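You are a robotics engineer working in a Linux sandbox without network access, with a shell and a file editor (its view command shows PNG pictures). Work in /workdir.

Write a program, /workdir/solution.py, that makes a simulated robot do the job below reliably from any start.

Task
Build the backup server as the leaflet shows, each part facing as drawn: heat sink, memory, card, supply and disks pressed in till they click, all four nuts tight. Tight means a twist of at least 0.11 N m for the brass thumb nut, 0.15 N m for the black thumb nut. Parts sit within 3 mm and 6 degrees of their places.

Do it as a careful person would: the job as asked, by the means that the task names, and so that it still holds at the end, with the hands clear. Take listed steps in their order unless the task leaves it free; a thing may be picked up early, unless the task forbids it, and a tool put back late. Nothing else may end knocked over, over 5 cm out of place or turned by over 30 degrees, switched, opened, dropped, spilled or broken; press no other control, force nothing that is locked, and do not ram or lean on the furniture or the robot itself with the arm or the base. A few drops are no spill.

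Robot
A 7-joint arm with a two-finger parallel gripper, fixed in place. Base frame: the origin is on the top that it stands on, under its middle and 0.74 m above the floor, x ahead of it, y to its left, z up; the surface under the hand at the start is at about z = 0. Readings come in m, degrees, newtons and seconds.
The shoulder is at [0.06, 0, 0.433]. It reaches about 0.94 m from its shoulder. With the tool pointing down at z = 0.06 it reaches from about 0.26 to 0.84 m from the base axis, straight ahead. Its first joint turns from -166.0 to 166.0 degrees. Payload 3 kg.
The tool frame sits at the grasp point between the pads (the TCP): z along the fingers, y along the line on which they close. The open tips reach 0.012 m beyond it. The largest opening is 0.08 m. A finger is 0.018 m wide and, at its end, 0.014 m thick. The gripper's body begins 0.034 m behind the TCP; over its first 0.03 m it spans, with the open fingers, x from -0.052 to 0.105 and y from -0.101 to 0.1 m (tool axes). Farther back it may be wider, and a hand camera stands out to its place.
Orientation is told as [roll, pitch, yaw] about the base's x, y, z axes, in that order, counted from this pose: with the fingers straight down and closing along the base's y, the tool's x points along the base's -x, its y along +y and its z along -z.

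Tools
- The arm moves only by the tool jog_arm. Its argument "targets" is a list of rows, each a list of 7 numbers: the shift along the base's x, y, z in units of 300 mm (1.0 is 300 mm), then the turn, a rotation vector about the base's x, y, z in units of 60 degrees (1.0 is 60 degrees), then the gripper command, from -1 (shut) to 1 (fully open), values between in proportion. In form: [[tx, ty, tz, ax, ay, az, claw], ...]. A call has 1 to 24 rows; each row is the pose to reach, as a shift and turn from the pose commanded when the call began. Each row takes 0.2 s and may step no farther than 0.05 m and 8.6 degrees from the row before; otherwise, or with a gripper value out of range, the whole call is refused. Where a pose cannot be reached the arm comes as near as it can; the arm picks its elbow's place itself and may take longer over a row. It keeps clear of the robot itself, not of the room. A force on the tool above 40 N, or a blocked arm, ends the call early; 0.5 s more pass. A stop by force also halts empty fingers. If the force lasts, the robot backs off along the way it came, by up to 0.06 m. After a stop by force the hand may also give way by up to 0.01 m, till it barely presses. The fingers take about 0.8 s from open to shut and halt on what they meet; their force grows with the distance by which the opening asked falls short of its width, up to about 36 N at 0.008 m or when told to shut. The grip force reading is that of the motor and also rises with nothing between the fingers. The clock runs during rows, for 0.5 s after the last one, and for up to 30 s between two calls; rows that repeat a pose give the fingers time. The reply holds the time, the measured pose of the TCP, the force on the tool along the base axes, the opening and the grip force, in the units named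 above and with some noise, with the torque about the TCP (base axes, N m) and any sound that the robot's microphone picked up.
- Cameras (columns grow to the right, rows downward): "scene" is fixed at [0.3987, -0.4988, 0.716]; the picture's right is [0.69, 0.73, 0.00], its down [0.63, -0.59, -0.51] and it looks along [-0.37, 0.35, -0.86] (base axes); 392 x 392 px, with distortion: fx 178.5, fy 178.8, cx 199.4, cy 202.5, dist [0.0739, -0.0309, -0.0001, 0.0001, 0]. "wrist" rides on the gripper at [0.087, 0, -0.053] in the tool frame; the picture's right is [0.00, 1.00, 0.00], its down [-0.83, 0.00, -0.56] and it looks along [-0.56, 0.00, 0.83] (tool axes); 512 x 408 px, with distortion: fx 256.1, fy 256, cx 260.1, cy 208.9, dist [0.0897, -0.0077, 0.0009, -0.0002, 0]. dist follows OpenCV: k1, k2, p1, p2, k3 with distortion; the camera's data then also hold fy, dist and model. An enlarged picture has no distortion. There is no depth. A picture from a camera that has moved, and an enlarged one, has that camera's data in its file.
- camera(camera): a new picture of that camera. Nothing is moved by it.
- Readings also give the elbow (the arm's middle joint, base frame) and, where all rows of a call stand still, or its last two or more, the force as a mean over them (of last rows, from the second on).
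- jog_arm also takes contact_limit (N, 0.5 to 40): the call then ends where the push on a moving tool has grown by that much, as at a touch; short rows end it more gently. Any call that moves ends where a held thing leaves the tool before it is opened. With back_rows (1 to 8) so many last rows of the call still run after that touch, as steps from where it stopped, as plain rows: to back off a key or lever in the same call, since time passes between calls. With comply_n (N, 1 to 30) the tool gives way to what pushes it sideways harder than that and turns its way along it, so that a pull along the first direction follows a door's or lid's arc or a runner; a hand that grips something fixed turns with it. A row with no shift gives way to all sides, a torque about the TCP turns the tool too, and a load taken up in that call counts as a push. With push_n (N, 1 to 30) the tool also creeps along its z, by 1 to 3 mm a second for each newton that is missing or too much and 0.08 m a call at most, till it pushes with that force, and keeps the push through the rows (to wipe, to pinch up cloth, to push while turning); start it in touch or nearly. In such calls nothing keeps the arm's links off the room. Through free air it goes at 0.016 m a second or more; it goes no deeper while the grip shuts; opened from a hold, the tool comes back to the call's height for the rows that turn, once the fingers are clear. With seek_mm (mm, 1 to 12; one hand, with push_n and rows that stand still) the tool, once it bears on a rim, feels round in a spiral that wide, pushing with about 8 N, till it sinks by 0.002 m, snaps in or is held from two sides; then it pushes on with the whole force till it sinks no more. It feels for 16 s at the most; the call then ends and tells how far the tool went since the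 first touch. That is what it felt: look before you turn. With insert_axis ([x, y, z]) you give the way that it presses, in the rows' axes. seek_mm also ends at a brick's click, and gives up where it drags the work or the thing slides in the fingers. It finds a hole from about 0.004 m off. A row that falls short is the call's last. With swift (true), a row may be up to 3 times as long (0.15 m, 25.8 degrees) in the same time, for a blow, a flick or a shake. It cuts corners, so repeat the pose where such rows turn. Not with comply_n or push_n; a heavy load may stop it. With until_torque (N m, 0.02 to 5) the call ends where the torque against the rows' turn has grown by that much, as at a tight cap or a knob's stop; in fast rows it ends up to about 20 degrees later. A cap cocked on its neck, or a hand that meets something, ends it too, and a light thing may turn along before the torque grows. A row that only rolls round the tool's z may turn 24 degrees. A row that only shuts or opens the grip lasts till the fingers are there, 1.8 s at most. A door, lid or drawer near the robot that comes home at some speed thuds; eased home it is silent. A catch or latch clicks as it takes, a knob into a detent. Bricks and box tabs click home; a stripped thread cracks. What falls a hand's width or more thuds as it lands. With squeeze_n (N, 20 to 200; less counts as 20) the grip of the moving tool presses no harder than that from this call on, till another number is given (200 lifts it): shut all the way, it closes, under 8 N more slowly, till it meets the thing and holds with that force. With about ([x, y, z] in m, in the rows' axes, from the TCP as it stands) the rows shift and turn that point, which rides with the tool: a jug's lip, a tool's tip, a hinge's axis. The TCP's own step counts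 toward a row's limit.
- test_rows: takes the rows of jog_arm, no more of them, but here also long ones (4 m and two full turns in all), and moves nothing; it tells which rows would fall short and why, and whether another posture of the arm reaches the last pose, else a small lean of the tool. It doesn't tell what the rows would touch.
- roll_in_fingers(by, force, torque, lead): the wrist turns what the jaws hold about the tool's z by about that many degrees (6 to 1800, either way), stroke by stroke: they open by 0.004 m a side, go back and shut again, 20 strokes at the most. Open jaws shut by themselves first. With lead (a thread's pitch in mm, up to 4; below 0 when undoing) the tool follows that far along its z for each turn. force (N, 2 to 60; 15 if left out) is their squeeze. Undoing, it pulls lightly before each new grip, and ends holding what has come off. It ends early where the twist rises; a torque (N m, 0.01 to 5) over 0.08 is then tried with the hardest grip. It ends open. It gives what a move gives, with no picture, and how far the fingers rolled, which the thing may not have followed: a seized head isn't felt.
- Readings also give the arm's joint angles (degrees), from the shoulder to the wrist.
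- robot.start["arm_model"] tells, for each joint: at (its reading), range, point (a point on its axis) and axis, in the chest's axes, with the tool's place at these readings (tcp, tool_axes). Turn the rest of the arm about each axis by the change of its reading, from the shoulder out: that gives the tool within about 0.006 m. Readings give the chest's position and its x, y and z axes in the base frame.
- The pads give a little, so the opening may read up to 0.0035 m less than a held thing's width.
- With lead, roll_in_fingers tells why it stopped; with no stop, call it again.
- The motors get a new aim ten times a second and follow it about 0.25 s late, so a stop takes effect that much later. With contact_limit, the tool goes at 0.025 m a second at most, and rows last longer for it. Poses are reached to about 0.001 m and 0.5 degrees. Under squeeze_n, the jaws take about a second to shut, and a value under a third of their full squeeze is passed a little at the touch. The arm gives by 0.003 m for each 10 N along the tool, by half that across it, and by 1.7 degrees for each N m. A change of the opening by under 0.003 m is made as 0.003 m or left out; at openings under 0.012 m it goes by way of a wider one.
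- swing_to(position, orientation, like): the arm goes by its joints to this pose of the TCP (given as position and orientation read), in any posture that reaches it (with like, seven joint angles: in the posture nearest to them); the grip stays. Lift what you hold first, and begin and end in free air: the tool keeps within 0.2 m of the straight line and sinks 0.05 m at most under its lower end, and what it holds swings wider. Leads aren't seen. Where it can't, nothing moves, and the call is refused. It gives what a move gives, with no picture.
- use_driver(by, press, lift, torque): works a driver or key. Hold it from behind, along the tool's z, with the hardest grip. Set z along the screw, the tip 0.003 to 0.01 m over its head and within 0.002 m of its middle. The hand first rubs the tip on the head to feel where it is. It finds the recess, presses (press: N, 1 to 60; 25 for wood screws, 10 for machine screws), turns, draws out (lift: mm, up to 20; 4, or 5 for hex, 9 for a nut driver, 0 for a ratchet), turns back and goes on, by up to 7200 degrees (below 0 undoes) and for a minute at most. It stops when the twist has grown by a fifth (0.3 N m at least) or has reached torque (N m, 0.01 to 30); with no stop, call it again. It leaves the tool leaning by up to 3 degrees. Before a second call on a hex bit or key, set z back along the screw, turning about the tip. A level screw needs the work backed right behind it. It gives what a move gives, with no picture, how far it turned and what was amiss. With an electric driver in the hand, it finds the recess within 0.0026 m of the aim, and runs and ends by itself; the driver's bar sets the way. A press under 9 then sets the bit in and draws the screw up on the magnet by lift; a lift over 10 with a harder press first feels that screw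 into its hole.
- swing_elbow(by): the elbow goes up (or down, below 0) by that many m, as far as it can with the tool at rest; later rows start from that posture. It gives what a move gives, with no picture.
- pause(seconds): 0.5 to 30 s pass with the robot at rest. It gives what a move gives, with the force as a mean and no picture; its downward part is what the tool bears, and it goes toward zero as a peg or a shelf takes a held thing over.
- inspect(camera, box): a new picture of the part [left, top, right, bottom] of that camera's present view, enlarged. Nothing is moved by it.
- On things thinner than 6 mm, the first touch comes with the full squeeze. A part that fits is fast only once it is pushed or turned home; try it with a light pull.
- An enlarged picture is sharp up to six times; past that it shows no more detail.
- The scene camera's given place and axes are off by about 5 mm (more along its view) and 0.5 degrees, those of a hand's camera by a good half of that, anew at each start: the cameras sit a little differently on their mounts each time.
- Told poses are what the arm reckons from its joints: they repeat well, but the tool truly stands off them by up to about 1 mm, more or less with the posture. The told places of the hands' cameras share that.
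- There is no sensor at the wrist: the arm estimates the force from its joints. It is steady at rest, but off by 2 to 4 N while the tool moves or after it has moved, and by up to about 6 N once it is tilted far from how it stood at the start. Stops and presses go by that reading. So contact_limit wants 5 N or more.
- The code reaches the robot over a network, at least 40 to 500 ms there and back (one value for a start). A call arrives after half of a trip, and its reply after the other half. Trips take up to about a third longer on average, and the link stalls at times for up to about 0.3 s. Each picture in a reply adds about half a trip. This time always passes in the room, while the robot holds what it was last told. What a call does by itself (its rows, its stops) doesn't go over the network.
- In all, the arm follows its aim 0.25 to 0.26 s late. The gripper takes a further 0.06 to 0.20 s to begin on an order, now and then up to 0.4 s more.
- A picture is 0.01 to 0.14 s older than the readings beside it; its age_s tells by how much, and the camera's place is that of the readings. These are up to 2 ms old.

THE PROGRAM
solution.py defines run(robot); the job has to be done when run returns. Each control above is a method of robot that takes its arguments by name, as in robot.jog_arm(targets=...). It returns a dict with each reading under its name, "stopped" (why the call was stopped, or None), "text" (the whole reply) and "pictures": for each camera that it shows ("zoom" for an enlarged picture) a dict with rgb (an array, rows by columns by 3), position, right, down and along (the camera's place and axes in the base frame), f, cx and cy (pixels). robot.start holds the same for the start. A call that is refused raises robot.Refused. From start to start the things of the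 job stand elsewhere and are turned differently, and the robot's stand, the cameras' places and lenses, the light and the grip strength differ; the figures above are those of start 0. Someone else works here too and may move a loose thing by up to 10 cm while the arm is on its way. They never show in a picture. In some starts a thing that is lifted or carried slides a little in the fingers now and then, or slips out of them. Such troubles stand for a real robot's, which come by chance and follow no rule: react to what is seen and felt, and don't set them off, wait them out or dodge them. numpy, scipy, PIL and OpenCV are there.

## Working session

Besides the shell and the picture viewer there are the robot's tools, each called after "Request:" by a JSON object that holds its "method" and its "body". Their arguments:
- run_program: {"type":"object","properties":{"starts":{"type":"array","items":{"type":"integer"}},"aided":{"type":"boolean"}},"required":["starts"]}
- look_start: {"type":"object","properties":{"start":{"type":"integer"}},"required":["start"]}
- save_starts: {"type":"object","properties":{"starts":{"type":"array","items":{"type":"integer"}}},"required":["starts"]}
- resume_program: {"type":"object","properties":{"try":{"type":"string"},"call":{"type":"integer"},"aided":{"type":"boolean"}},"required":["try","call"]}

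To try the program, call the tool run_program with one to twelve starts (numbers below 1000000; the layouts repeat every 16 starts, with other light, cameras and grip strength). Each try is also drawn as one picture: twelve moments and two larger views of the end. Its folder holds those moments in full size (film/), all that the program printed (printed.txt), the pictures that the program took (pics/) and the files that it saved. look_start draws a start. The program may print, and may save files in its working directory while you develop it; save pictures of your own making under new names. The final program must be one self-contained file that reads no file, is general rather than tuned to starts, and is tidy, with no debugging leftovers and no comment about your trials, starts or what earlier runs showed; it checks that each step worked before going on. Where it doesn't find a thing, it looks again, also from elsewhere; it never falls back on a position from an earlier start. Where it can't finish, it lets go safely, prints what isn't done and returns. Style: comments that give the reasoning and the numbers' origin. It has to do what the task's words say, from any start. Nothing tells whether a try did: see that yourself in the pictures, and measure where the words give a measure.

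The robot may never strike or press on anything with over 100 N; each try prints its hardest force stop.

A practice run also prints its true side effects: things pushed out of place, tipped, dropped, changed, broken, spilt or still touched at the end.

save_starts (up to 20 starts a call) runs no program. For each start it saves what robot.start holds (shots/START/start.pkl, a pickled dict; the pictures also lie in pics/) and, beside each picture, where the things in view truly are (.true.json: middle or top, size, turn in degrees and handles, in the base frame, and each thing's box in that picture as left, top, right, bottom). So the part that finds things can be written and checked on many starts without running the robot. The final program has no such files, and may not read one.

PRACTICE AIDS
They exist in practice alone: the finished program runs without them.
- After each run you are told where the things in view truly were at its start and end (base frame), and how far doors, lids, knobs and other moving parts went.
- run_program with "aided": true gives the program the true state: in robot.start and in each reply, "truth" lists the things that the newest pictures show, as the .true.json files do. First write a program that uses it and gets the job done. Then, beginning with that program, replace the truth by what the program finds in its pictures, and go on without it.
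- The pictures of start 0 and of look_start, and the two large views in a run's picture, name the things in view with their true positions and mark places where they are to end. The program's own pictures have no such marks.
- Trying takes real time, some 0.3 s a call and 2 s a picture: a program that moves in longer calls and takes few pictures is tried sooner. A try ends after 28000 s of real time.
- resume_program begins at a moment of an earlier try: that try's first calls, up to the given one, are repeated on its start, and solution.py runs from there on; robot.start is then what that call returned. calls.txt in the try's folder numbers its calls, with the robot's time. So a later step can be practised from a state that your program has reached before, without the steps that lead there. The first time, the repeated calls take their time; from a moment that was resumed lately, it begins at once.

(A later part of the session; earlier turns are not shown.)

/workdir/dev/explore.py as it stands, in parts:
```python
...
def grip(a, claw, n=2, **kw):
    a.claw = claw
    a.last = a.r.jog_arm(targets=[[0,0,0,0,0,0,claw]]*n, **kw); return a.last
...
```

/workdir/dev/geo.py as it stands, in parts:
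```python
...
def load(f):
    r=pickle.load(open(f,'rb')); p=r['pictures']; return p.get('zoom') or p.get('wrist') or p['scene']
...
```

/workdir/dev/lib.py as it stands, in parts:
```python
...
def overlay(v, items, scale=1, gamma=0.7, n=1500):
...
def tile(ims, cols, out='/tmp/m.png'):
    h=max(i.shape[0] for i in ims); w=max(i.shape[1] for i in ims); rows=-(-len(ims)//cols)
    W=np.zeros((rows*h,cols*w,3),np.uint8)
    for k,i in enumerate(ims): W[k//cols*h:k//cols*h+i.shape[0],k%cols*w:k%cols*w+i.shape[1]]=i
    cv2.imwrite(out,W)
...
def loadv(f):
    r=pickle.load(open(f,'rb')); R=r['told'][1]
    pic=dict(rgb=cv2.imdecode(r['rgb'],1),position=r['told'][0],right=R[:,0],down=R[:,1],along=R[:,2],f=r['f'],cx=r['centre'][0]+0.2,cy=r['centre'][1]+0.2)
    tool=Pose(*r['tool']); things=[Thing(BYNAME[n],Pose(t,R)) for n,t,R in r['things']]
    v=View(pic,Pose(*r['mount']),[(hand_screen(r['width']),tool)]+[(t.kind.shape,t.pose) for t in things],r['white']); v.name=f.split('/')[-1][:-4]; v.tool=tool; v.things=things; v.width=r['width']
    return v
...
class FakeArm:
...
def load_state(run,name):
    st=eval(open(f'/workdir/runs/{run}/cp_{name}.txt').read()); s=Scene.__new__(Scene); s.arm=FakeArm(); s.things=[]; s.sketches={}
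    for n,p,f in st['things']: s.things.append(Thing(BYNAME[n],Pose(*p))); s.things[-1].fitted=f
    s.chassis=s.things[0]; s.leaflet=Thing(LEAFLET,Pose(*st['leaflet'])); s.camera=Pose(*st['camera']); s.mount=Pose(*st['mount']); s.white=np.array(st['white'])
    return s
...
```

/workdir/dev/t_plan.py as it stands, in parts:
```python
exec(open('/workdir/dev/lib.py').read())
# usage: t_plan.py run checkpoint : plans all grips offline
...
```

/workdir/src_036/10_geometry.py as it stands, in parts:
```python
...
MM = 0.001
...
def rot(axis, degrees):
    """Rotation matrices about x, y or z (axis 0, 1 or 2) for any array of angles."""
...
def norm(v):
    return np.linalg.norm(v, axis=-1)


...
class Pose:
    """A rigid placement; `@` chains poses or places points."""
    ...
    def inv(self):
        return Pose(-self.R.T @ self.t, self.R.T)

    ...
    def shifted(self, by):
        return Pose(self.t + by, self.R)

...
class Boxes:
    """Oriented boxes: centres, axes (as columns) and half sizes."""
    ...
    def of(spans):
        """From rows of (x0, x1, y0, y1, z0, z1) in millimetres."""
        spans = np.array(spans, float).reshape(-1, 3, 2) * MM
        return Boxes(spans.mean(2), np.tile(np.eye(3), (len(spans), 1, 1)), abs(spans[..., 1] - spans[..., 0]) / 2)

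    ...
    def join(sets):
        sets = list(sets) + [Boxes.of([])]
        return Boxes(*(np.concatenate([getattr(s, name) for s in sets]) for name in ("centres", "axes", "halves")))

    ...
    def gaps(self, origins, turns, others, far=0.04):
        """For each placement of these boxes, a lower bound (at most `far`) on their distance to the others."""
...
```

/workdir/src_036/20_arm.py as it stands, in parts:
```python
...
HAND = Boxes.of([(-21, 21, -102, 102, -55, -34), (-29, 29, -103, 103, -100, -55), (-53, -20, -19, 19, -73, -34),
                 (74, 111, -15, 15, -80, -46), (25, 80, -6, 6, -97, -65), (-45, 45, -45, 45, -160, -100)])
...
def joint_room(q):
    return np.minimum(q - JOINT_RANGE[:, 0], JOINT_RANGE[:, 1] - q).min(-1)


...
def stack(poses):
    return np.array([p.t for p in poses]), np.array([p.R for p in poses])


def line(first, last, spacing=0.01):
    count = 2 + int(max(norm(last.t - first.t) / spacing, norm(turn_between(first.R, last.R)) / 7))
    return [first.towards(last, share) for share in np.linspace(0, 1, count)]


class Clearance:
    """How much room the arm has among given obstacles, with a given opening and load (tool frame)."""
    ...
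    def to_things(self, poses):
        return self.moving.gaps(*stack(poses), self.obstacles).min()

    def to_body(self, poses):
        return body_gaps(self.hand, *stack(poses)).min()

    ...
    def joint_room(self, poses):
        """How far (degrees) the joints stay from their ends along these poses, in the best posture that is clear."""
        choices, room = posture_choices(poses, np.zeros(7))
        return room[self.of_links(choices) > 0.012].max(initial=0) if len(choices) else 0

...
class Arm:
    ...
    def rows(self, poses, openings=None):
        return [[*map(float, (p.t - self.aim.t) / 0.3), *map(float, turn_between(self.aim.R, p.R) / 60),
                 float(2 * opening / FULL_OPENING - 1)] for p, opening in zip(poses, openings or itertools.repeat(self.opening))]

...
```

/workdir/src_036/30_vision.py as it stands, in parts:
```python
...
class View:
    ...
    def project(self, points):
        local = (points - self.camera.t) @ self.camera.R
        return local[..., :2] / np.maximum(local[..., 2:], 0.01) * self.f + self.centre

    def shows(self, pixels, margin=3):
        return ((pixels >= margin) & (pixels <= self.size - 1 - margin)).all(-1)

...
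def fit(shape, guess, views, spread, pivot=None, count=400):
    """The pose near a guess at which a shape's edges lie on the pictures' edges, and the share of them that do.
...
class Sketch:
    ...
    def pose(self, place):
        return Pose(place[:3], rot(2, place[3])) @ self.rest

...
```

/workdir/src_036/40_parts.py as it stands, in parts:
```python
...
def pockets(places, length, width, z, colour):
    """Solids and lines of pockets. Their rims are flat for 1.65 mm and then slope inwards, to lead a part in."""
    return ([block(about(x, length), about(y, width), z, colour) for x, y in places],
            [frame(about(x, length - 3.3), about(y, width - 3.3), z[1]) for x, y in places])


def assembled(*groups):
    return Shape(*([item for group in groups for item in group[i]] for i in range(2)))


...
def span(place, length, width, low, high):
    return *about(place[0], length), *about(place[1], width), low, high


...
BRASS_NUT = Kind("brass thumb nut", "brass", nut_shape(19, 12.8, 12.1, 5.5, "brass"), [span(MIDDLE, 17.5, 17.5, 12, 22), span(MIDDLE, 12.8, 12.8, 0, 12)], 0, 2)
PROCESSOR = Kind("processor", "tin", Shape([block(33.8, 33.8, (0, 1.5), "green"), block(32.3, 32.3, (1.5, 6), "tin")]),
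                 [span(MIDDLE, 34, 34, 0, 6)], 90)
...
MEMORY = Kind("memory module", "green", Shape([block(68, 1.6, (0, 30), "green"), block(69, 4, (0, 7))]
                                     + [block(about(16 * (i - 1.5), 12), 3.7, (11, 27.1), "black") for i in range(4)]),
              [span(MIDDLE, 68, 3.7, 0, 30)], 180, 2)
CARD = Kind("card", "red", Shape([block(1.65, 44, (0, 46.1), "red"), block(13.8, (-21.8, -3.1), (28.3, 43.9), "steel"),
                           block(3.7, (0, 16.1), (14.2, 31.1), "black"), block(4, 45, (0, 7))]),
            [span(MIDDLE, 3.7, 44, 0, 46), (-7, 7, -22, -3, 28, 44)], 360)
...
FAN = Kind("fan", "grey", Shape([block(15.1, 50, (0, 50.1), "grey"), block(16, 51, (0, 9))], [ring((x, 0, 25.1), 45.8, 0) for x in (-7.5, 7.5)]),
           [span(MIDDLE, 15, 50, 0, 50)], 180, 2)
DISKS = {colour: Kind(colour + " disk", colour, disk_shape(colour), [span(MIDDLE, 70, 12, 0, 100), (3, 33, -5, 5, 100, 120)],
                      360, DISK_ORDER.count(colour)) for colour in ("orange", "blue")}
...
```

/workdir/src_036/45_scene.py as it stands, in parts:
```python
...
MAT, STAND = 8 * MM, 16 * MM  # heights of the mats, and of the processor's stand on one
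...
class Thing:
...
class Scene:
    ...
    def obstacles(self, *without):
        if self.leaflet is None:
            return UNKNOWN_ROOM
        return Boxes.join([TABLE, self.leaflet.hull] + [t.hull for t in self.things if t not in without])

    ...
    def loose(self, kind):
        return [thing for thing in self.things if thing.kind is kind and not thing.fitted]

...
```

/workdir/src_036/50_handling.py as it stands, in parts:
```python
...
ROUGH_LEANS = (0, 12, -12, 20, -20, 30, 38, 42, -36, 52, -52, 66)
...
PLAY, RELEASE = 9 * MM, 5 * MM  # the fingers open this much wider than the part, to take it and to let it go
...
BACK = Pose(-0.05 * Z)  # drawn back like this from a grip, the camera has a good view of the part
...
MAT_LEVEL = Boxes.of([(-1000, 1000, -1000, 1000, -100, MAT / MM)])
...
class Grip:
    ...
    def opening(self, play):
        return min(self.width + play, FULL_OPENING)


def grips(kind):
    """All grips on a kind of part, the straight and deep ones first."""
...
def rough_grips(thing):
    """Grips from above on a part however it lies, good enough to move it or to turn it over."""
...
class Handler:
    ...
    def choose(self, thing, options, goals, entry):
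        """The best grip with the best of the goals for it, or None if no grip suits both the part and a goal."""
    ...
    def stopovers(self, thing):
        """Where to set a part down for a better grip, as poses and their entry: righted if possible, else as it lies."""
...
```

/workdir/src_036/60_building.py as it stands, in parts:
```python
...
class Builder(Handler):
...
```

Request:
{"method": "run_program", "body": {"starts": [0,1,2,7], "aided": true}}

```text
start 0: the program crashed; ended at 208 s after 160 calls; force stops 0; side effects: none; picture: runs/037_start0/film.png
truly, at the start (base frame, m): server chassis middle [0.313, -0.047, 0.065], turned -90.0 degrees; mainboard middle [0.366, 0.332, 0.02], turned -91.0 degrees; processor middle [0.212, 0.365, 0.019], turned -91.0 degrees; cooling fan middle [0.275, -0.255, 0.033], turned -90.0 degrees; cooling fan middle [0.275, -0.31, 0.033], turned -90.0 degrees; clamp bar middle [0.325, -0.468, 0.013], turned -90.0 degrees; heat sink middle [0.211, 0.295, 0.024], turned -91.0 degrees; network card middle [0.294, 0.194, 0.031], turned -91.0 degrees; power supply middle [0.187, -0.298, 0.028], turned -90.0 degrees; hard disk middle [0.391, -0.275, 0.068], turned -90.0 degrees; hard disk middle [0.345, -0.275, 0.068], turned -90.0 degrees; hard disk middle [0.437, -0.275, 0.068], turned -90.0 degrees; hard disk middle [0.437, -0.38, 0.068], turned -90.0 degrees; hard disk middle [0.391, -0.38, 0.068], turned -90.0 degrees; hard disk middle [0.345, -0.38, 0.068], turned -90.0 degrees; black thumb nut middle [0.243, -0.359, 0.017], turned -136.0 degrees
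truly, at the end (base frame, m): server chassis middle [0.313, -0.047, 0.065], turned -90.0 degrees; mainboard middle [0.279, 0.036, 0.027], turned -90.0 degrees; processor middle [0.212, 0.365, 0.019], turned -91.0 degrees; cooling fan middle [0.275, -0.255, 0.033], turned -90.0 degrees; cooling fan middle [0.275, -0.31, 0.033], turned -90.0 degrees; clamp bar middle [0.325, -0.468, 0.013], turned -90.0 degrees; brass thumb nut middle [0.294, 0.232, 0.019], turned -98.0 degrees; brass thumb nut middle [0.203, 0.18, 0.019], turned -91.0 degrees; heat sink middle [0.211, 0.295, 0.024], turned -91.0 degrees; memory module middle [0.409, 0.191, 0.023], turned -91.0 degrees; memory module middle [0.359, 0.192, 0.023], turned -91.0 degrees; network card middle [0.294, 0.194, 0.031], turned -91.0 degrees; power supply middle [0.187, -0.298, 0.028], turned -90.0 degrees; hard disk middle [0.391, -0.275, 0.068], turned -90.0 degrees; hard disk middle [0.345, -0.275, 0.068], turned -90.0 degrees; hard disk middle [0.437, -0.275, 0.068], turned -90.0 degrees
Traceback (most recent call last):
  File "solution.py", line 2221, in run
    b.put_in(step)
    ~~~~~~~~^^^^^^
  File "solution.py", line 1931, in put_in
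    goal = self.fetch(choices[0], goals, step.entry)
  File "solution.py", line 1813, in fetch
    goal = self.pick(thing, goals, entry)
  File "solution.py", line 1661, in pick
    raise Trouble("the " + kind.name + " is no longer where it was")
<run_path>.Trouble: the brass thumb nut is no longer where it was

start 1: the program ran to its end; ended at 1185 s after 523 calls; force stops 0; side effects: none; picture: runs/037_start1/film.png
truly, at the start (base frame, m): server chassis middle [0.32, -0.035, 0.065], turned -87.0 degrees; mainboard middle [0.365, 0.335, 0.02], turned -90.0 degrees; cooling fan middle [0.275, -0.255, 0.033], turned -90.0 degrees; cooling fan middle [0.275, -0.31, 0.033], turned -90.0 degrees; clamp bar middle [0.325, -0.468, 0.013], turned -90.0 degrees; brass thumb nut middle [0.111, 0.333, 0.009], turned -69.0 degrees; memory module middle [0.41, 0.195, 0.023], turned -90.0 degrees; memory module middle [0.36, 0.195, 0.023], turned -90.0 degrees; power supply middle [0.187, -0.298, 0.028], turned -90.0 degrees; hard disk middle [0.391, -0.275, 0.068], turned -90.0 degrees; hard disk middle [0.345, -0.275, 0.068], turned -90.0 degrees; hard disk middle [0.437, -0.275, 0.068], turned -90.0 degrees; hard disk middle [0.437, -0.38, 0.068], turned -90.0 degrees; hard disk middle [0.391, -0.38, 0.068], turned -90.0 degrees; hard disk middle [0.345, -0.38, 0.068], turned -90.0 degrees; black thumb nut middle [0.246, -0.429, 0.017], turned -148.0 degrees
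truly, at the end (base frame, m): server chassis middle [0.32, -0.035, 0.065], turned -87.0 degrees; mainboard middle [0.283, 0.045, 0.027], turned -87.0 degrees; cooling fan middle [0.275, -0.255, 0.033], turned -90.0 degrees; cooling fan middle [0.275, -0.31, 0.033], turned -90.0 degrees; clamp bar middle [0.327, -0.11, 0.114], turned -87.0 degrees; brass thumb nut middle [0.33, -0.006, 0.029], turned -98.0 degrees; brass thumb nut middle [0.111, 0.333, 0.009], turned -69.0 degrees; memory module middle [0.41, 0.195, 0.023], turned -90.0 degrees; memory module middle [0.36, 0.195, 0.023], turned -90.0 degrees; network card middle [0.295, 0.195, 0.031], turned -90.0 degrees; power supply middle [0.187, -0.298, 0.028], turned -90.0 degrees; hard disk middle [0.391, -0.275, 0.068], turned -90.0 degrees; hard disk middle [0.345, -0.275, 0.068], turned -90.0 degrees; hard disk middle [0.437, -0.275, 0.068], turned -90.0 degrees; hard disk middle [0.437, -0.38, 0.068], turned -90.0 degrees; hard disk middle [0.391, -0.38, 0.068], turned -90.0 degrees

start 2: the program crashed; ended at 92 s after 101 calls; force stops 0; side effects: none; picture: runs/037_start2/film.png
truly, at the start (base frame, m): server chassis middle [0.319, 0.002, 0.065], turned -93.0 degrees; mainboard middle [0.365, 0.385, 0.02], turned -90.0 degrees; processor middle [0.21, 0.415, 0.019], turned -90.0 degrees; cooling fan middle [0.275, -0.205, 0.033], turned -90.0 degrees; cooling fan middle [0.275, -0.26, 0.033], turned -90.0 degrees; clamp bar middle [0.396, -0.408, 0.013], turned -101.0 degrees; brass thumb nut middle [0.104, 0.244, 0.009], turned -39.0 degrees; brass thumb nut middle [0.205, 0.23, 0.019], turned -90.0 degrees; heat sink middle [0.21, 0.345, 0.024], turned -90.0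 degrees; memory module middle [0.41, 0.245, 0.023], turned -90.0 degrees; memory module middle [0.36, 0.245, 0.023], turned -90.0 degrees; network card middle [0.295, 0.245, 0.031], turned -90.0 degrees; power supply middle [0.187, -0.248, 0.028], turned -90.0 degrees; hard disk middle [0.391, -0.225, 0.068], turned -90.0 degrees; hard disk middle [0.345, -0.225, 0.068], turned -90.0 degrees; hard disk middle [0.437, -0.225, 0.068], turned -90.0 degrees
truly, at the end (base frame, m): server chassis middle [0.319, 0.002, 0.065], turned -93.0 degrees; mainboard middle [0.315, 0.373, 0.02], turned -90.0 degrees; processor middle [0.21, 0.415, 0.019], turned -90.0 degrees; cooling fan middle [0.275, -0.205, 0.033], turned -90.0 degrees; cooling fan middle [0.275, -0.26, 0.033], turned -90.0 degrees; clamp bar middle [0.396, -0.408, 0.013], turned -101.0 degrees; brass thumb nut middle [0.104, 0.244, 0.009], turned -39.0 degrees; brass thumb nut middle [0.205, 0.23, 0.019], turned -90.0 degrees; heat sink middle [0.21, 0.345, 0.024], turned -90.0 degrees; memory module middle [0.41, 0.245, 0.023], turned -90.0 degrees; memory module middle [0.36, 0.245, 0.023], turned -90.0 degrees; network card middle [0.295, 0.245, 0.031], turned -90.0 degrees; power supply middle [0.187, -0.248, 0.028], turned -90.0 degrees; hard disk middle [0.391, -0.225, 0.068], turned -90.0 degrees; hard disk middle [0.345, -0.225, 0.068], turned -90.0 degrees; hard disk middle [0.437, -0.225, 0.068], turned -90.0 degrees
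Traceback (most recent call last):
  File "solution.py", line 2244, in run
    b.put_in(step)
    ~~~~~~~~^^^^^^
  File "solution.py", line 1931, in put_in
    goal = self.fetch(choices[0], goals, step.entry)
  File "solution.py", line 1813, in fetch
    goal = self.pick(thing, goals, entry)
  File "solution.py", line 1661, in pick
    raise Trouble("the " + kind.name + " is no longer where it was")
<run_path>.Trouble: the mainboard is no longer where it was

start 7: the program ran to its end; ended at 1371 s after 690 calls; force stops 0; side effects: none; picture: runs/037_start7/film.png
truly, at the start (base frame, m): server chassis middle [0.276, 0.013, 0.065], turned -91.0 degrees; mainboard middle [0.315, 0.385, 0.02], turned -90.0 degrees; processor middle [0.16, 0.415, 0.019], turned -90.0 degrees; cooling fan middle [0.225, -0.205, 0.033], turned -90.0 degrees; cooling fan middle [0.263, -0.351, 0.033], turned 13.0 degrees; clamp bar middle [0.275, -0.418, 0.013], turned -90.0 degrees; brass thumb nut middle [0.089, 0.408, 0.012], turned -67.0 degrees; brass thumb nut middle [0.155, 0.23, 0.019], turned -90.0 degrees; heat sink middle [0.16, 0.345, 0.024], turned -90.0 degrees; memory module middle [0.36, 0.245, 0.023], turned -90.0 degrees; memory module middle [0.31, 0.245, 0.023], turned -90.0 degrees; network card middle [0.245, 0.245, 0.031], turned -90.0 degrees; power supply middle [0.06, -0.343, 0.026], turned -12.0 degrees; hard disk middle [0.341, -0.225, 0.068], turned -90.0 degrees; hard disk middle [0.295, -0.225, 0.068], turned -90.0 degrees; hard disk middle [0.387, -0.225, 0.068], turned -90.0 degrees
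truly, at the end (base frame, m): server chassis middle [0.274, 0.015, 0.065], turned -90.0 degrees; mainboard middle [0.242, 0.096, 0.027], turned -90.0 degrees; processor middle [0.16, 0.415, 0.019], turned -90.0 degrees; cooling fan middle [0.225, -0.205, 0.033], turned -90.0 degrees; clamp bar middle [0.276, -0.062, 0.114], turned -90.0 degrees; brass thumb nut middle [0.089, 0.408, 0.012], turned -67.0 degrees; brass thumb nut middle [0.285, 0.044, 0.029], turned -105.0 degrees; heat sink middle [0.16, 0.345, 0.024], turned -90.0 degrees; memory module middle [0.36, 0.245, 0.023], turned -90.0 degrees; memory module middle [0.31, 0.245, 0.023], turned -90.0 degrees; network card middle [0.245, 0.245, 0.031], turned -90.0 degrees; power supply middle [0.06, -0.343, 0.026], turned -12.0 degrees; hard disk middle [0.341, -0.225, 0.068], turned -90.0 degrees; hard disk middle [0.295, -0.225, 0.068], turned -90.0 degrees; hard disk middle [0.387, -0.225, 0.068], turned -90.0 degrees; hard disk middle [0.387, -0.33, 0.068], turned -90.0 degrees
```

```bash
cd /workdir; for s in 1 7; do echo start $s; grep -E "^(YAW|ROLL|turning)" runs/037_start$s/log.txt | cut -c1-260; done
```

```text
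start 1
turning 5.00 cost 0.00 lean 0 yaw -118 room 60
turning 5.00 cost 0.00 lean 0 yaw -118 room 60
YAW own [(-107.0, [0.329, -0.005, 0.029], [0.018, 0.04])]
ROLL 60 0.11 ['mean force: [0.67, 1.57, -1.31]', 'fingers rolled: 2.0', 'strokes: 2', 'stopped: the twist at the wrist rose to the torque asked for']
YAW 60 0.11 [(-107.0, [0.33, -0.005, 0.029], [0.018, 0.04])]
ROLL 60 0.15 ['mean force: [0.9, -1.71, -0.65]', 'fingers rolled: 60.0', 'strokes: 2']
YAW 60 0.15 [(-107.0, [0.33, -0.005, 0.029], [0.018, 0.04])]
ROLL 60 0.20 ['mean force: [1.5, 0.57, 0.02]', 'fingers rolled: 60.0', 'strokes: 1']
YAW 60 0.20 [(-107.0, [0.329, -0.005, 0.029], [0.018, 0.04])]
ROLL 60 0.30 ['mean force: [0.77, -1.17, -0.37]', 'fingers rolled: 60.0', 'strokes: 1']
YAW 60 0.30 [(-107.0, [0.329, -0.005, 0.029], [0.018, 0.04])]
ROLL -150 0.50 ['mean force: [3.42, 0.12, -0.9]', 'fingers rolled: -150.0', 'strokes: 3']
YAW -150 0.50 [(30.0, [0.329, -0.005, 0.029], [0.018, 0.04])]
ROLL 360 0.05 ['mean force: [1.01, 1.93, 0.84]', 'fingers rolled: 99.0', 'strokes: 3', 'stopped: the twist at the wrist rose to the torque asked for']
YAW 360 0.05 [(-80.0, [0.329, -0.005, 0.029], [0.018, 0.04])]
ROLL 360 0.11 ['mean force: [0.49, 0.8, -0.87]', 'fingers rolled: 11.0', 'strokes: 2', 'stopped: the twist at the wrist rose to the torque asked for']
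YAW 360 0.11 [(-94.0, [0.329, -0.005, 0.029], [0.018, 0.04])]
ROLL 60 0.15 ['mean force: [1.57, 0.57, 0.26]', 'fingers rolled: 11.0', 'strokes: 2', 'stopped: the twist at the wrist rose to the torque asked for']
YAW 60 0.15 [(-98.0, [0.329, -0.005, 0.029], [0.018, 0.04])]
ROLL 60 0.20 ['mean force: [0.27, 0.68, -1.01]', 'fingers rolled: 60.0', 'strokes: 1']
YAW 60 0.20 [(-98.0, [0.33, -0.005, 0.029], [0.018, 0.04])]
ROLL 60 0.30 ['mean force: [-0.49, 2.38, -0.06]', 'fingers rolled: 60.0', 'strokes: 1']
YAW 60 0.30 [(-98.0, [0.33, -0.005, 0.029], [0.018, 0.04])]
turning 4.74 cost 0.00 lean 0 yaw -117 room 42.00
turning 4.74 cost 0.00 lean 0 yaw -117 room 42.00
YAW own []
ROLL 60 0.11 ['mean force: [2.43, 0.93, -0.4]', 'fingers rolled: 0.0', 'strokes: 2', 'stopped: the twist at the wrist rose to the torque asked for']
YAW 60 0.11 []
ROLL 60 0.15 ['mean force: [2.27, -0.07, -0.27]', 'fingers rolled: 22.0', 'strokes: 2', 'stopped: the twist at the wrist rose to the torque asked for']
YAW 60 0.15 []
ROLL 60 0.20 ['mean force: [-0.26, 0.29, -0.85]', 'fingers rolled: 22.0', 'strokes: 2', 'stopped: the twist at the wrist rose to the torque asked for']
YAW 60 0.20 []
ROLL 60 0.30 ['mean force: [0.37, 0.07, -0.27]', 'fingers rolled: 60.0', 'strokes: 2']
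YAW 60 0.30 []
ROLL -150 0.50 ['mean force: [1.16, 0.53, 0.26]', 'fingers rolled: -150.0', 'strokes: 2']
YAW -150 0.50 []
ROLL 360 0.05 ['mean force: [1.2, 0.1, 0.61]', 'fingers rolled: 89.0', 'strokes: 3', 'stopped: the twist at the wrist rose to the torque asked for']
YAW 360 0.05 []
ROLL 360 0.11 ['mean force: [-0.14, 0.85, 1.03]', 'fingers rolled: 2.0', 'strokes: 2', 'stopped: the twist at the wrist rose to the torque asked for']
YAW 360 0.11 []
ROLL 60 0.15 ['mean force: [1.24, 0.74, -0.31]', 'fingers rolled: 20.0', 'strokes: 2', 'stopped: the twist at the wrist rose to the torque asked for']
YAW 60 0.15 []
ROLL 60 0.20 ['mean force: [1.61, 0.03, 0.78]', 'fingers rolled: 37.0', 'strokes: 2', 'stopped: the twist at the wrist rose to the torque asked for']
YAW 60 0.20 []
ROLL 60 0.30 ['mean force: [0.97, -0.36, -0.27]', 'fingers rolled: 60.0', 'strokes: 3']
YAW 60 0.30 []
start 7
turning 3.82 cost 1.33 lean 32 yaw 61 room 30
turning 4.96 cost 0.00 lean 0 yaw 61 room 60
YAW own [(-106.0, [0.285, 0.043, 0.029], [0.018, 0.04])]
ROLL 60 0.11 ['mean force: [1.33, 0.22, 0.79]', 'fingers rolled: 22.0', 'strokes: 2', 'stopped: the twist at the wrist rose to the torque asked for']
YAW 60 0.11 [(-106.0, [0.285, 0.042, 0.029], [0.018, 0.04])]
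ROLL 60 0.15 ['mean force: [0.03, -0.56, 1.25]', 'fingers rolled: 21.0', 'strokes: 2', 'stopped: the twist at the wrist rose to the torque asked for']
YAW 60 0.15 [(-106.0, [0.285, 0.042, 0.029], [0.018, 0.04])]
ROLL 60 0.20 ['mean force: [0.46, 0.3, 0.19]', 'fingers rolled: 60.0', 'strokes: 1']
YAW 60 0.20 [(-106.0, [0.285, 0.042, 0.029], [0.018, 0.04])]
ROLL 60 0.30 ['mean force: [0.23, 0.35, 0.18]', 'fingers rolled: 60.0', 'strokes: 1']
YAW 60 0.30 [(-106.0, [0.285, 0.042, 0.029], [0.018, 0.04])]
ROLL -150 0.50 ['mean force: [-1.34, -0.44, 0.31]', 'fingers rolled: -150.0', 'strokes: 2']
YAW -150 0.50 [(-105.0, [0.285, 0.042, 0.029], [0.018, 0.04])]
ROLL 360 0.05 ['mean force: [0.66, -0.81, 0.97]', 'fingers rolled: 1.0', 'strokes: 2', 'stopped: the twist at the wrist rose to the torque asked for']
YAW 360 0.05 [(-105.0, [0.285, 0.042, 0.029], [0.018, 0.04])]
ROLL 360 0.11 ['mean force: [-1.52, 0.62, 0.55]', 'fingers rolled: 1.0', 'strokes: 2', 'stopped: the twist at the wrist rose to the torque asked for']
YAW 360 0.11 [(-105.0, [0.285, 0.042, 0.029], [0.018, 0.04])]
ROLL 60 0.15 ['mean force: [-0.55, -0.19, 0.03]', 'fingers rolled: 60.0', 'strokes: 2']
YAW 60 0.15 [(-105.0, [0.285, 0.042, 0.029], [0.018, 0.04])]
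ROLL 60 0.20 ['mean force: [-0.67, -0.56, 0.0]', 'fingers rolled: 60.0', 'strokes: 1']
YAW 60 0.20 [(-105.0, [0.285, 0.042, 0.029], [0.018, 0.04])]
ROLL 60 0.30 ['mean force: [-1.3, -0.52, 0.12]', 'fingers rolled: 60.0', 'strokes: 1']
YAW 60 0.30 [(-106.0, [0.285, 0.042, 0.029], [0.018, 0.04])]
turning 3.79 cost 1.33 lean 32 yaw 0 room 30
turning 4.51 cost 0.93 lean 8 yaw 0 room 60
YAW own []
ROLL 60 0.11 ['mean force: [0.29, 0.28, 0.74]', 'fingers rolled: 11.0', 'strokes: 2', 'stopped: the twist at the wrist rose to the torque asked for']
YAW 60 0.11 []
ROLL 60 0.15 ['mean force: [-0.29, 0.67, 0.3]', 'fingers rolled: 1.0', 'strokes: 2', 'stopped: the twist at the wrist rose to the torque asked for']
YAW 60 0.15 []
ROLL 60 0.20 ['mean force: [0.69, 0.32, 0.66]', 'fingers rolled: 2.0', 'strokes: 2', 'stopped: the twist at the wrist rose to the torque asked for']
YAW 60 0.20 []
ROLL 60 0.30 ['mean force: [1.04, 0.82, -0.21]', 'fingers rolled: 60.0', 'strokes: 1']
YAW 60 0.30 []
ROLL -150 0.50 ['mean force: [-0.25, 0.57, 0.25]', 'fingers rolled: -150.0', 'strokes: 2']
YAW -150 0.50 []
ROLL 360 0.05 ['mean force: [-0.52, -0.16, 0.36]', 'fingers rolled: 2.0', 'strokes: 2', 'stopped: the twist at the wrist rose to the torque asked for']
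YAW 360 0.05 []
ROLL 360 0.11 ['mean force: [0.03, 0.42, 0.12]', 'fingers rolled: 48.0', 'strokes: 2', 'stopped: the twist at the wrist rose to the torque asked for']
YAW 360 0.11 []
ROLL 60 0.15 ['mean force: [-0.01, 0.57, 1.64]', 'fingers rolled: 0.0', 'strokes: 2', 'stopped: the twist at the wrist rose to the torque asked for']
YAW 60 0.15 []
ROLL 60 0.20 ['mean force: [-0.52, 0.72, 0.39]', 'fingers rolled: 22.0', 'strokes: 2', 'stopped: the twist at the wrist rose to the torque asked for']
YAW 60 0.20 []
ROLL 60 0.30 ['mean force: [-0.25, -0.64, 0.83]', 'fingers rolled: 60.0', 'strokes: 1']
YAW 60 0.30 []
```

```bash
cd /workdir
cat > dev/strokes.py <<'E'
import re,sys
for run in sys.argv[1:]:
    out=''
    for l in open(f'/workdir/runs/{run}/log.txt'):
        if l.startswith('turning'): out+='\n'+run[4:]+' L%s R%s: '%(l.split()[5],l.split()[-1][:2])
        elif l.startswith('  nut '): out+='[%.1f]'%float(l.strip().rstrip(']').split()[-1])
        elif l.startswith('    0 '):
            out+=(' %s '%l.split()[1] if 'torque' in l else '.' if l.rstrip().endswith('None') else 'X')
    print(out,end='')
print()
E
python3 dev/strokes.py $(ls runs | grep -E "03[67]_")
```

```text
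start0 L0 R26: [4.9].. 28  28 ......... 17 ..[3.3]................[1.7]. 25 .......... 43  4  4 [0.4]
start0 L0 R60: [5.4]........... 102 ....[1.1]. 51 . 32  106 [0.6]
start0 L0 R60: [6.3].. 63 ......... 30 ...[1.3]... 34  2  11 [0.2]
start0 L0 R42: [6.2]................[2.5].......... 12  3  7 [0.3]
start1 L0 R30: [5.1].......... 39 .....[3.3]...... 22 .........[1.3].... 58  12  40 [0.5]
start1 L0 R60: [5.5]....... 42  41 .......[1.5]... 94  21  94 [0.6]
start1 L0 R60: [6.0]. 82 ..............[0.8].. 70  1  3 [0.1]
start1 L0 R42: [5.7]................[1.9]......... 78  10  12 [-0.4]
start13 L20 R16: [5.2]................[3.8]................[2.8]................[1.9]................[0.6]..... 19 ..........[0.5]............. 17 ..[0.3]
start13 L0 R60: [5.2]................[1.1].. 29  28  29 [0.5]
start13 L40 R52: [5.3]................[0.4].... 103  2  2 [-1.0]
start13 L0 R42: [5.2]................[1.5]......... 77  7  8 [-1.0]
start2 L0 R42: [4.8]......... 83 ......[2.1].......... 16  18 ... 21 [0.1]. 21 . 20 [0.5]
start4 L32 R30: [5.4]................[3.4]................[1.2]................[0.6]...[0.6]
start4 L0 R60: [5.2]................[1.0].. 45  10  50 [0.5]
start7 L-20 R22: [4.8]................[3.3]................[1.7]................[-0.0]...... 42 .. 10  43 [-0.1]
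start7 L0 R60: [5.2]............. 20 ..[1.3]... 32  22  95 [0.6]
start8 L0 R60: [4.9] 19 ....... 17 .......[1.4]... 12  120  18 [0.2]
start8 L0 R60: [5.4]...... 12 . 20 .......[1.6].. 20  16 . 18 [0.5]
start8 L4 R60: [6.0] 23 .... 6 ..........[1.4]... 51  91  14 [-0.1]
start8 L0 R42: [5.2].... 17 ... 23 .......[2.0]....... 22 .... 29  5  2 [-0.3]
start9 L-28 R16: [4.8].. 32 .............[3.6]................[2.4]................[1.3]............... 19 [0.2]... 32  30  31 [-0.1]
start9 L0 R60: [4.9].. 25 ...... 18 ... 5 ..[1.3]... 57 . 50  15 [0.1]
start1 L0 R60: [5.5]... 19 ........... 37 [1.6]. 32 .. 50  13 [0.7]
start1 L0 R60: 
start1 L0 R42: [5.9].. 17 ......... 26 ...[2.7]........... 59  3  30 [0.0]
start1 L0 R42: 
start7 L32 R30: [5.4]................[3.4]................[1.1]....... 34 .. 18 .....[0.8] 53  20  55 [0.9]
start7 L0 R60: 
start7 L32 R30: [5.9]................[3.2]................[0.5]..... 10  53  13 [-0.1]
start7 L8 R60: 
```

```bash
cd /workdir; export OPENBLAS_NUM_THREADS=1; cat > /tmp/d1.py <<'E'
exec(open('/workdir/dev/lib.py').read())
def why(b,tool,clearance,rise=0.05):
    if tool.R[2,2]>-0.35: return 'up'
    if clearance.to_things([tool])<0.001: return 'thing'
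    if HAND.gaps(*stack([tool]), MAT_LEVEL)[0] < 0.002: return 'mat'
    above, back = tool.shifted(rise * Z), tool @ BACK
    way = line(tool, above) + line(tool, back)
    if clearance.to_things(way)<0.001: return 'way'
    if clearance.to_body([tool])<0: return 'body%.0f'%(clearance.to_body([tool])/MM)
    if clearance.to_body(line(tool,back))<0: return 'bodyback'
    if clearance.to_body(way)<0: return 'bodyup%.0f'%(clearance.to_body(way)/MM)
    r=clearance.joint_room([tool,above])
    return 'joint' if r<=2 else 'OK%.0f'%r
def report(s,t):
    b=Builder(s); ground = Boxes.of([span(t.middle / MM, 120, 120, -50, min(t.lowest, MAT) / MM - 0.3)])
    obs=Boxes.join([s.obstacles(t),ground]); rows={}
    for g in rough_grips(t):
        tool=t.pose@g.tool; yaw=round(math.degrees(math.atan2(tool.R[1,1],tool.R[0,1]))-90)
        rows.setdefault((yaw,round(g.width/MM)),[]).append(why(b,tool,Clearance(obs,g.opening(PLAY))))
    print(ROUGH_LEANS)
    for k,v in rows.items():
        if t.kind.period or k[1]<23: print(k,v[::3])
s=load_state('036_start2','0'); t=max(s.loose(BRASS_NUT),key=lambda t:t.pose.tilt); print(t.middle,t.pose.R[:,2]); report(s,t)
v=loadv('/workdir/runs/036_start9/v150.pkl'); s=load_state('036_start9','15'); s.things=v.things
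t=Thing(DISKS['blue'],Pose(np.array([0,0,0]),rot(2,-15)@rot(0,-87))); t.pose=t.pose.shifted(np.array([195,-258,24])*MM-t.middle); s.things.append(t); print(t.lowest); report(s,t)
E
python3 /tmp/d1.py
```

```text
[0.104 0.243 0.009] [-0.628 -0.778  0.   ]
(0, 12, -12, 20, -20, 30, 38, 42, -36, 52, -52, 66)
(-219, 22) ['body-33', 'body-38', 'body-38', 'body-44', 'body-44', 'body-49', 'body-43', 'mat', 'thing', 'thing', 'thing', 'thing']
(-144, 21) ['body-33', 'body-38', 'thing', 'body-44', 'thing', 'body-52', 'body-49', 'mat', 'thing', 'thing', 'thing', 'thing']
(-129, 19) ['body-33', 'body-38', 'thing', 'body-44', 'thing', 'body-52', 'body-49', 'mat', 'thing', 'thing', 'thing', 'thing']
(-114, 21) ['body-22', 'body-38', 'body-18', 'body-44', 'body-12', 'body-52', 'body-49', 'mat', 'thing', 'thing', 'thing', 'thing']
(-39, 22) ['body-33', 'body-38', 'body-38', 'body-44', 'body-44', 'body-52', 'body-49', 'mat', 'thing', 'thing', 'thing', 'thing']
(36, 21) ['body-33', 'body-33', 'body-38', 'body-24', 'body-44', 'body-12', 'body-3', 'mat', 'thing', 'thing', 'thing', 'thing']
(51, 19) ['body-33', 'body-26', 'body-39', 'body-17', 'body-44', 'body-8', 'thing', 'thing', 'thing', 'thing', 'thing', 'thing']
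(66, 21) ['body-29', 'body-26', 'body-39', 'body-17', 'body-44', 'body-8', 'thing', 'thing', 'thing', 'thing', 'thing', 'thing']
0.014878532608144509
(0, 12, -12, 20, -20, 30, 38, 42, -36, 52, -52, 66)
(75, 71) ['OK21', 'way', 'OK19', 'thing', 'OK22', 'thing', 'thing', 'thing', 'thing', 'thing', 'thing', 'thing']
(-105, 71) ['thing', 'thing', 'thing', 'thing', 'thing', 'OK28', 'OK33', 'OK35', 'thing', 'mat', 'thing', 'thing']
```

```bash
cd /workdir; export OPENBLAS_NUM_THREADS=1; grep -A3 "v150" runs/036_start9/log.txt | cut -c1-200; cat > /tmp/d2.py <<'E'
exec(open('/workdir/dev/lib.py').read())
FakeArm.can_reach=lambda *a:True
v=loadv('/workdir/runs/036_start9/v150.pkl'); s=load_state('036_start9','15'); s.things=v.things
st=eval(open('/workdir/runs/036_start9/cp_15.txt').read())
t=Thing(DISKS['blue'],Pose(np.array([0,0,0]),rot(2,-15)@rot(0,-87))); t.pose=t.pose.shifted(np.array([195,-258,24])*MM-t.middle); 
t.pose,su=fit(t.kind.shape,t.pose,[v],(3,3,3,4,4,4)); print(su,t.middle,t.pose.R,t.lowest)
s.things.append(t)
b=Builder(s); b.bench=Pose(*st['bench']); print(b.bench.t)
options = sorted(b.grips[t.kind] + rough_grips(t), key=lambda grip: grip.cost)
for poses,depth in b.stopovers(t):
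    t0=time.time(); print(poses[0].t,poses[0].tilt,bool(b.choose(t,options,poses,depth)),time.time()-t0)
E
python3 /tmp/d2.py
```

```text
  examine v150 blue disk [0.65, 0.65, 0.36, 0.39, 0.37, 0.39, 0.52, 0.5, 0.42, 0.32, 0.43, 0.32] [ 180.81 -315.92   20.68] -15 87.00
  v150 blue disk 0.62 [ 195. -258.   24.] -15 87 True
TROUBLE 1369 no grip suits the blue disk
TROUBLE 1369 no grip suits the blue disk
TROUBLE 1369 no grip suits the blue disk
0.7196490738674612 [ 0.195 -0.258  0.024] [[ 0.949  0.2    0.244]
 [-0.248 -0.001  0.969]
 [ 0.193 -0.98   0.049]] 0.008489232693557107
[0.316 0.334 0.008]
[0.316 0.334 0.008] 0.0 False 0.1918802261352539
[0.301 0.277 0.014] 90.0 False 0.20036721229553223
```

```bash
cd /workdir; export OPENBLAS_NUM_THREADS=1; cat > /tmp/h1.py <<'E'
exec(open('/workdir/dev/lib.py').read())
def holder(l,w,h): return assembled(pockets([(0,0)],l,w,(0,h),'mat'))
def best(run,views,kind,ls,ws,hs):
    s=load_state(run,'s'); homes=[t.pose for t in s.things if t.kind in kind and abs(t.pose.t[2]-MAT)<0.003]
    vs=[loadv(f'/workdir/runs/{run}/v{n:03d}.pkl') for n in views]
    vs=[v for v in vs if any(v.shows(v.project(h.t)) for h in homes)]
    res=[]
    for l,w,h in itertools.product(ls,ws,hs):
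        sh=holder(l,w,h); sc=[fit(sh,p,[v],(1,1,.3,.1,.1,.5),count=200)[1] for v in vs for p in homes if v.shows(v.project(p.t),20)]
        res.append((round(float(np.mean(sc)),3),l,w,h,len(sc)))
    res.sort(reverse=True); print(kind[0].name,res[:4]); l,w,h=res[0][1:4]
    return [overlay(v,[(holder(l,w,h),p) for p in homes],0.8,n=300) for v in vs[:2]]
ims=best('036_start9',[142],list(DISKS.values()),(77,79),(19,21.1),(16,20,24,28))
ims+=best('036_start9',[145,150],[FAN],(20,22.2),(55,57.2),(8,10,12,15))
tile(ims,3)
for run in ['036_start13','036_start7']:
    s=load_state(run,'s')
    for kind in (MEMORY,CARD,PROCESSOR):
        h=[t.pose for t in s.things if t.kind is kind][0]; out=[]
        for f in sorted(glob.glob(f'/workdir/runs/{run}/v*.pkl')):
            r=pickle.load(open(f,'rb')); c=Pose(*r['told']).inv@h.t; px=c[:2]/c[2]*r['f']+r['centre']
            if c[2]>0 and 30<px[0]<480 and 30<px[1]<380 and not any(n==kind.name and norm(t-h.t)<0.01 for n,t,R in r['things']) and int(f[-7:-4])>60: out.append((f[-7:-4],round(r['f']/c[2]/1000,1)))
        print(run,kind.name,out[:8])
E
python3 /tmp/h1.py
```

```text
orange disk [(0.756, 77, 19, 20, 2), (0.748, 79, 19, 20, 2), (0.711, 77, 19, 16, 2), (0.695, 79, 19, 16, 2)]
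fan [(0.369, 20, 57.2, 10, 2), (0.364, 20, 55, 12, 2), (0.36, 20, 55, 10, 2), (0.354, 20, 55, 8, 2)]
036_start13 memory module [('159', np.float64(1.4)), ('160', np.float64(1.2))]
036_start13 card [('159', np.float64(1.4)), ('160', np.float64(1.2)), ('216', np.float64(2.9))]
036_start13 processor []
036_start7 memory module []
036_start7 card []
036_start7 processor [('113', np.float64(1.7)), ('124', np.float64(1.8))]
```

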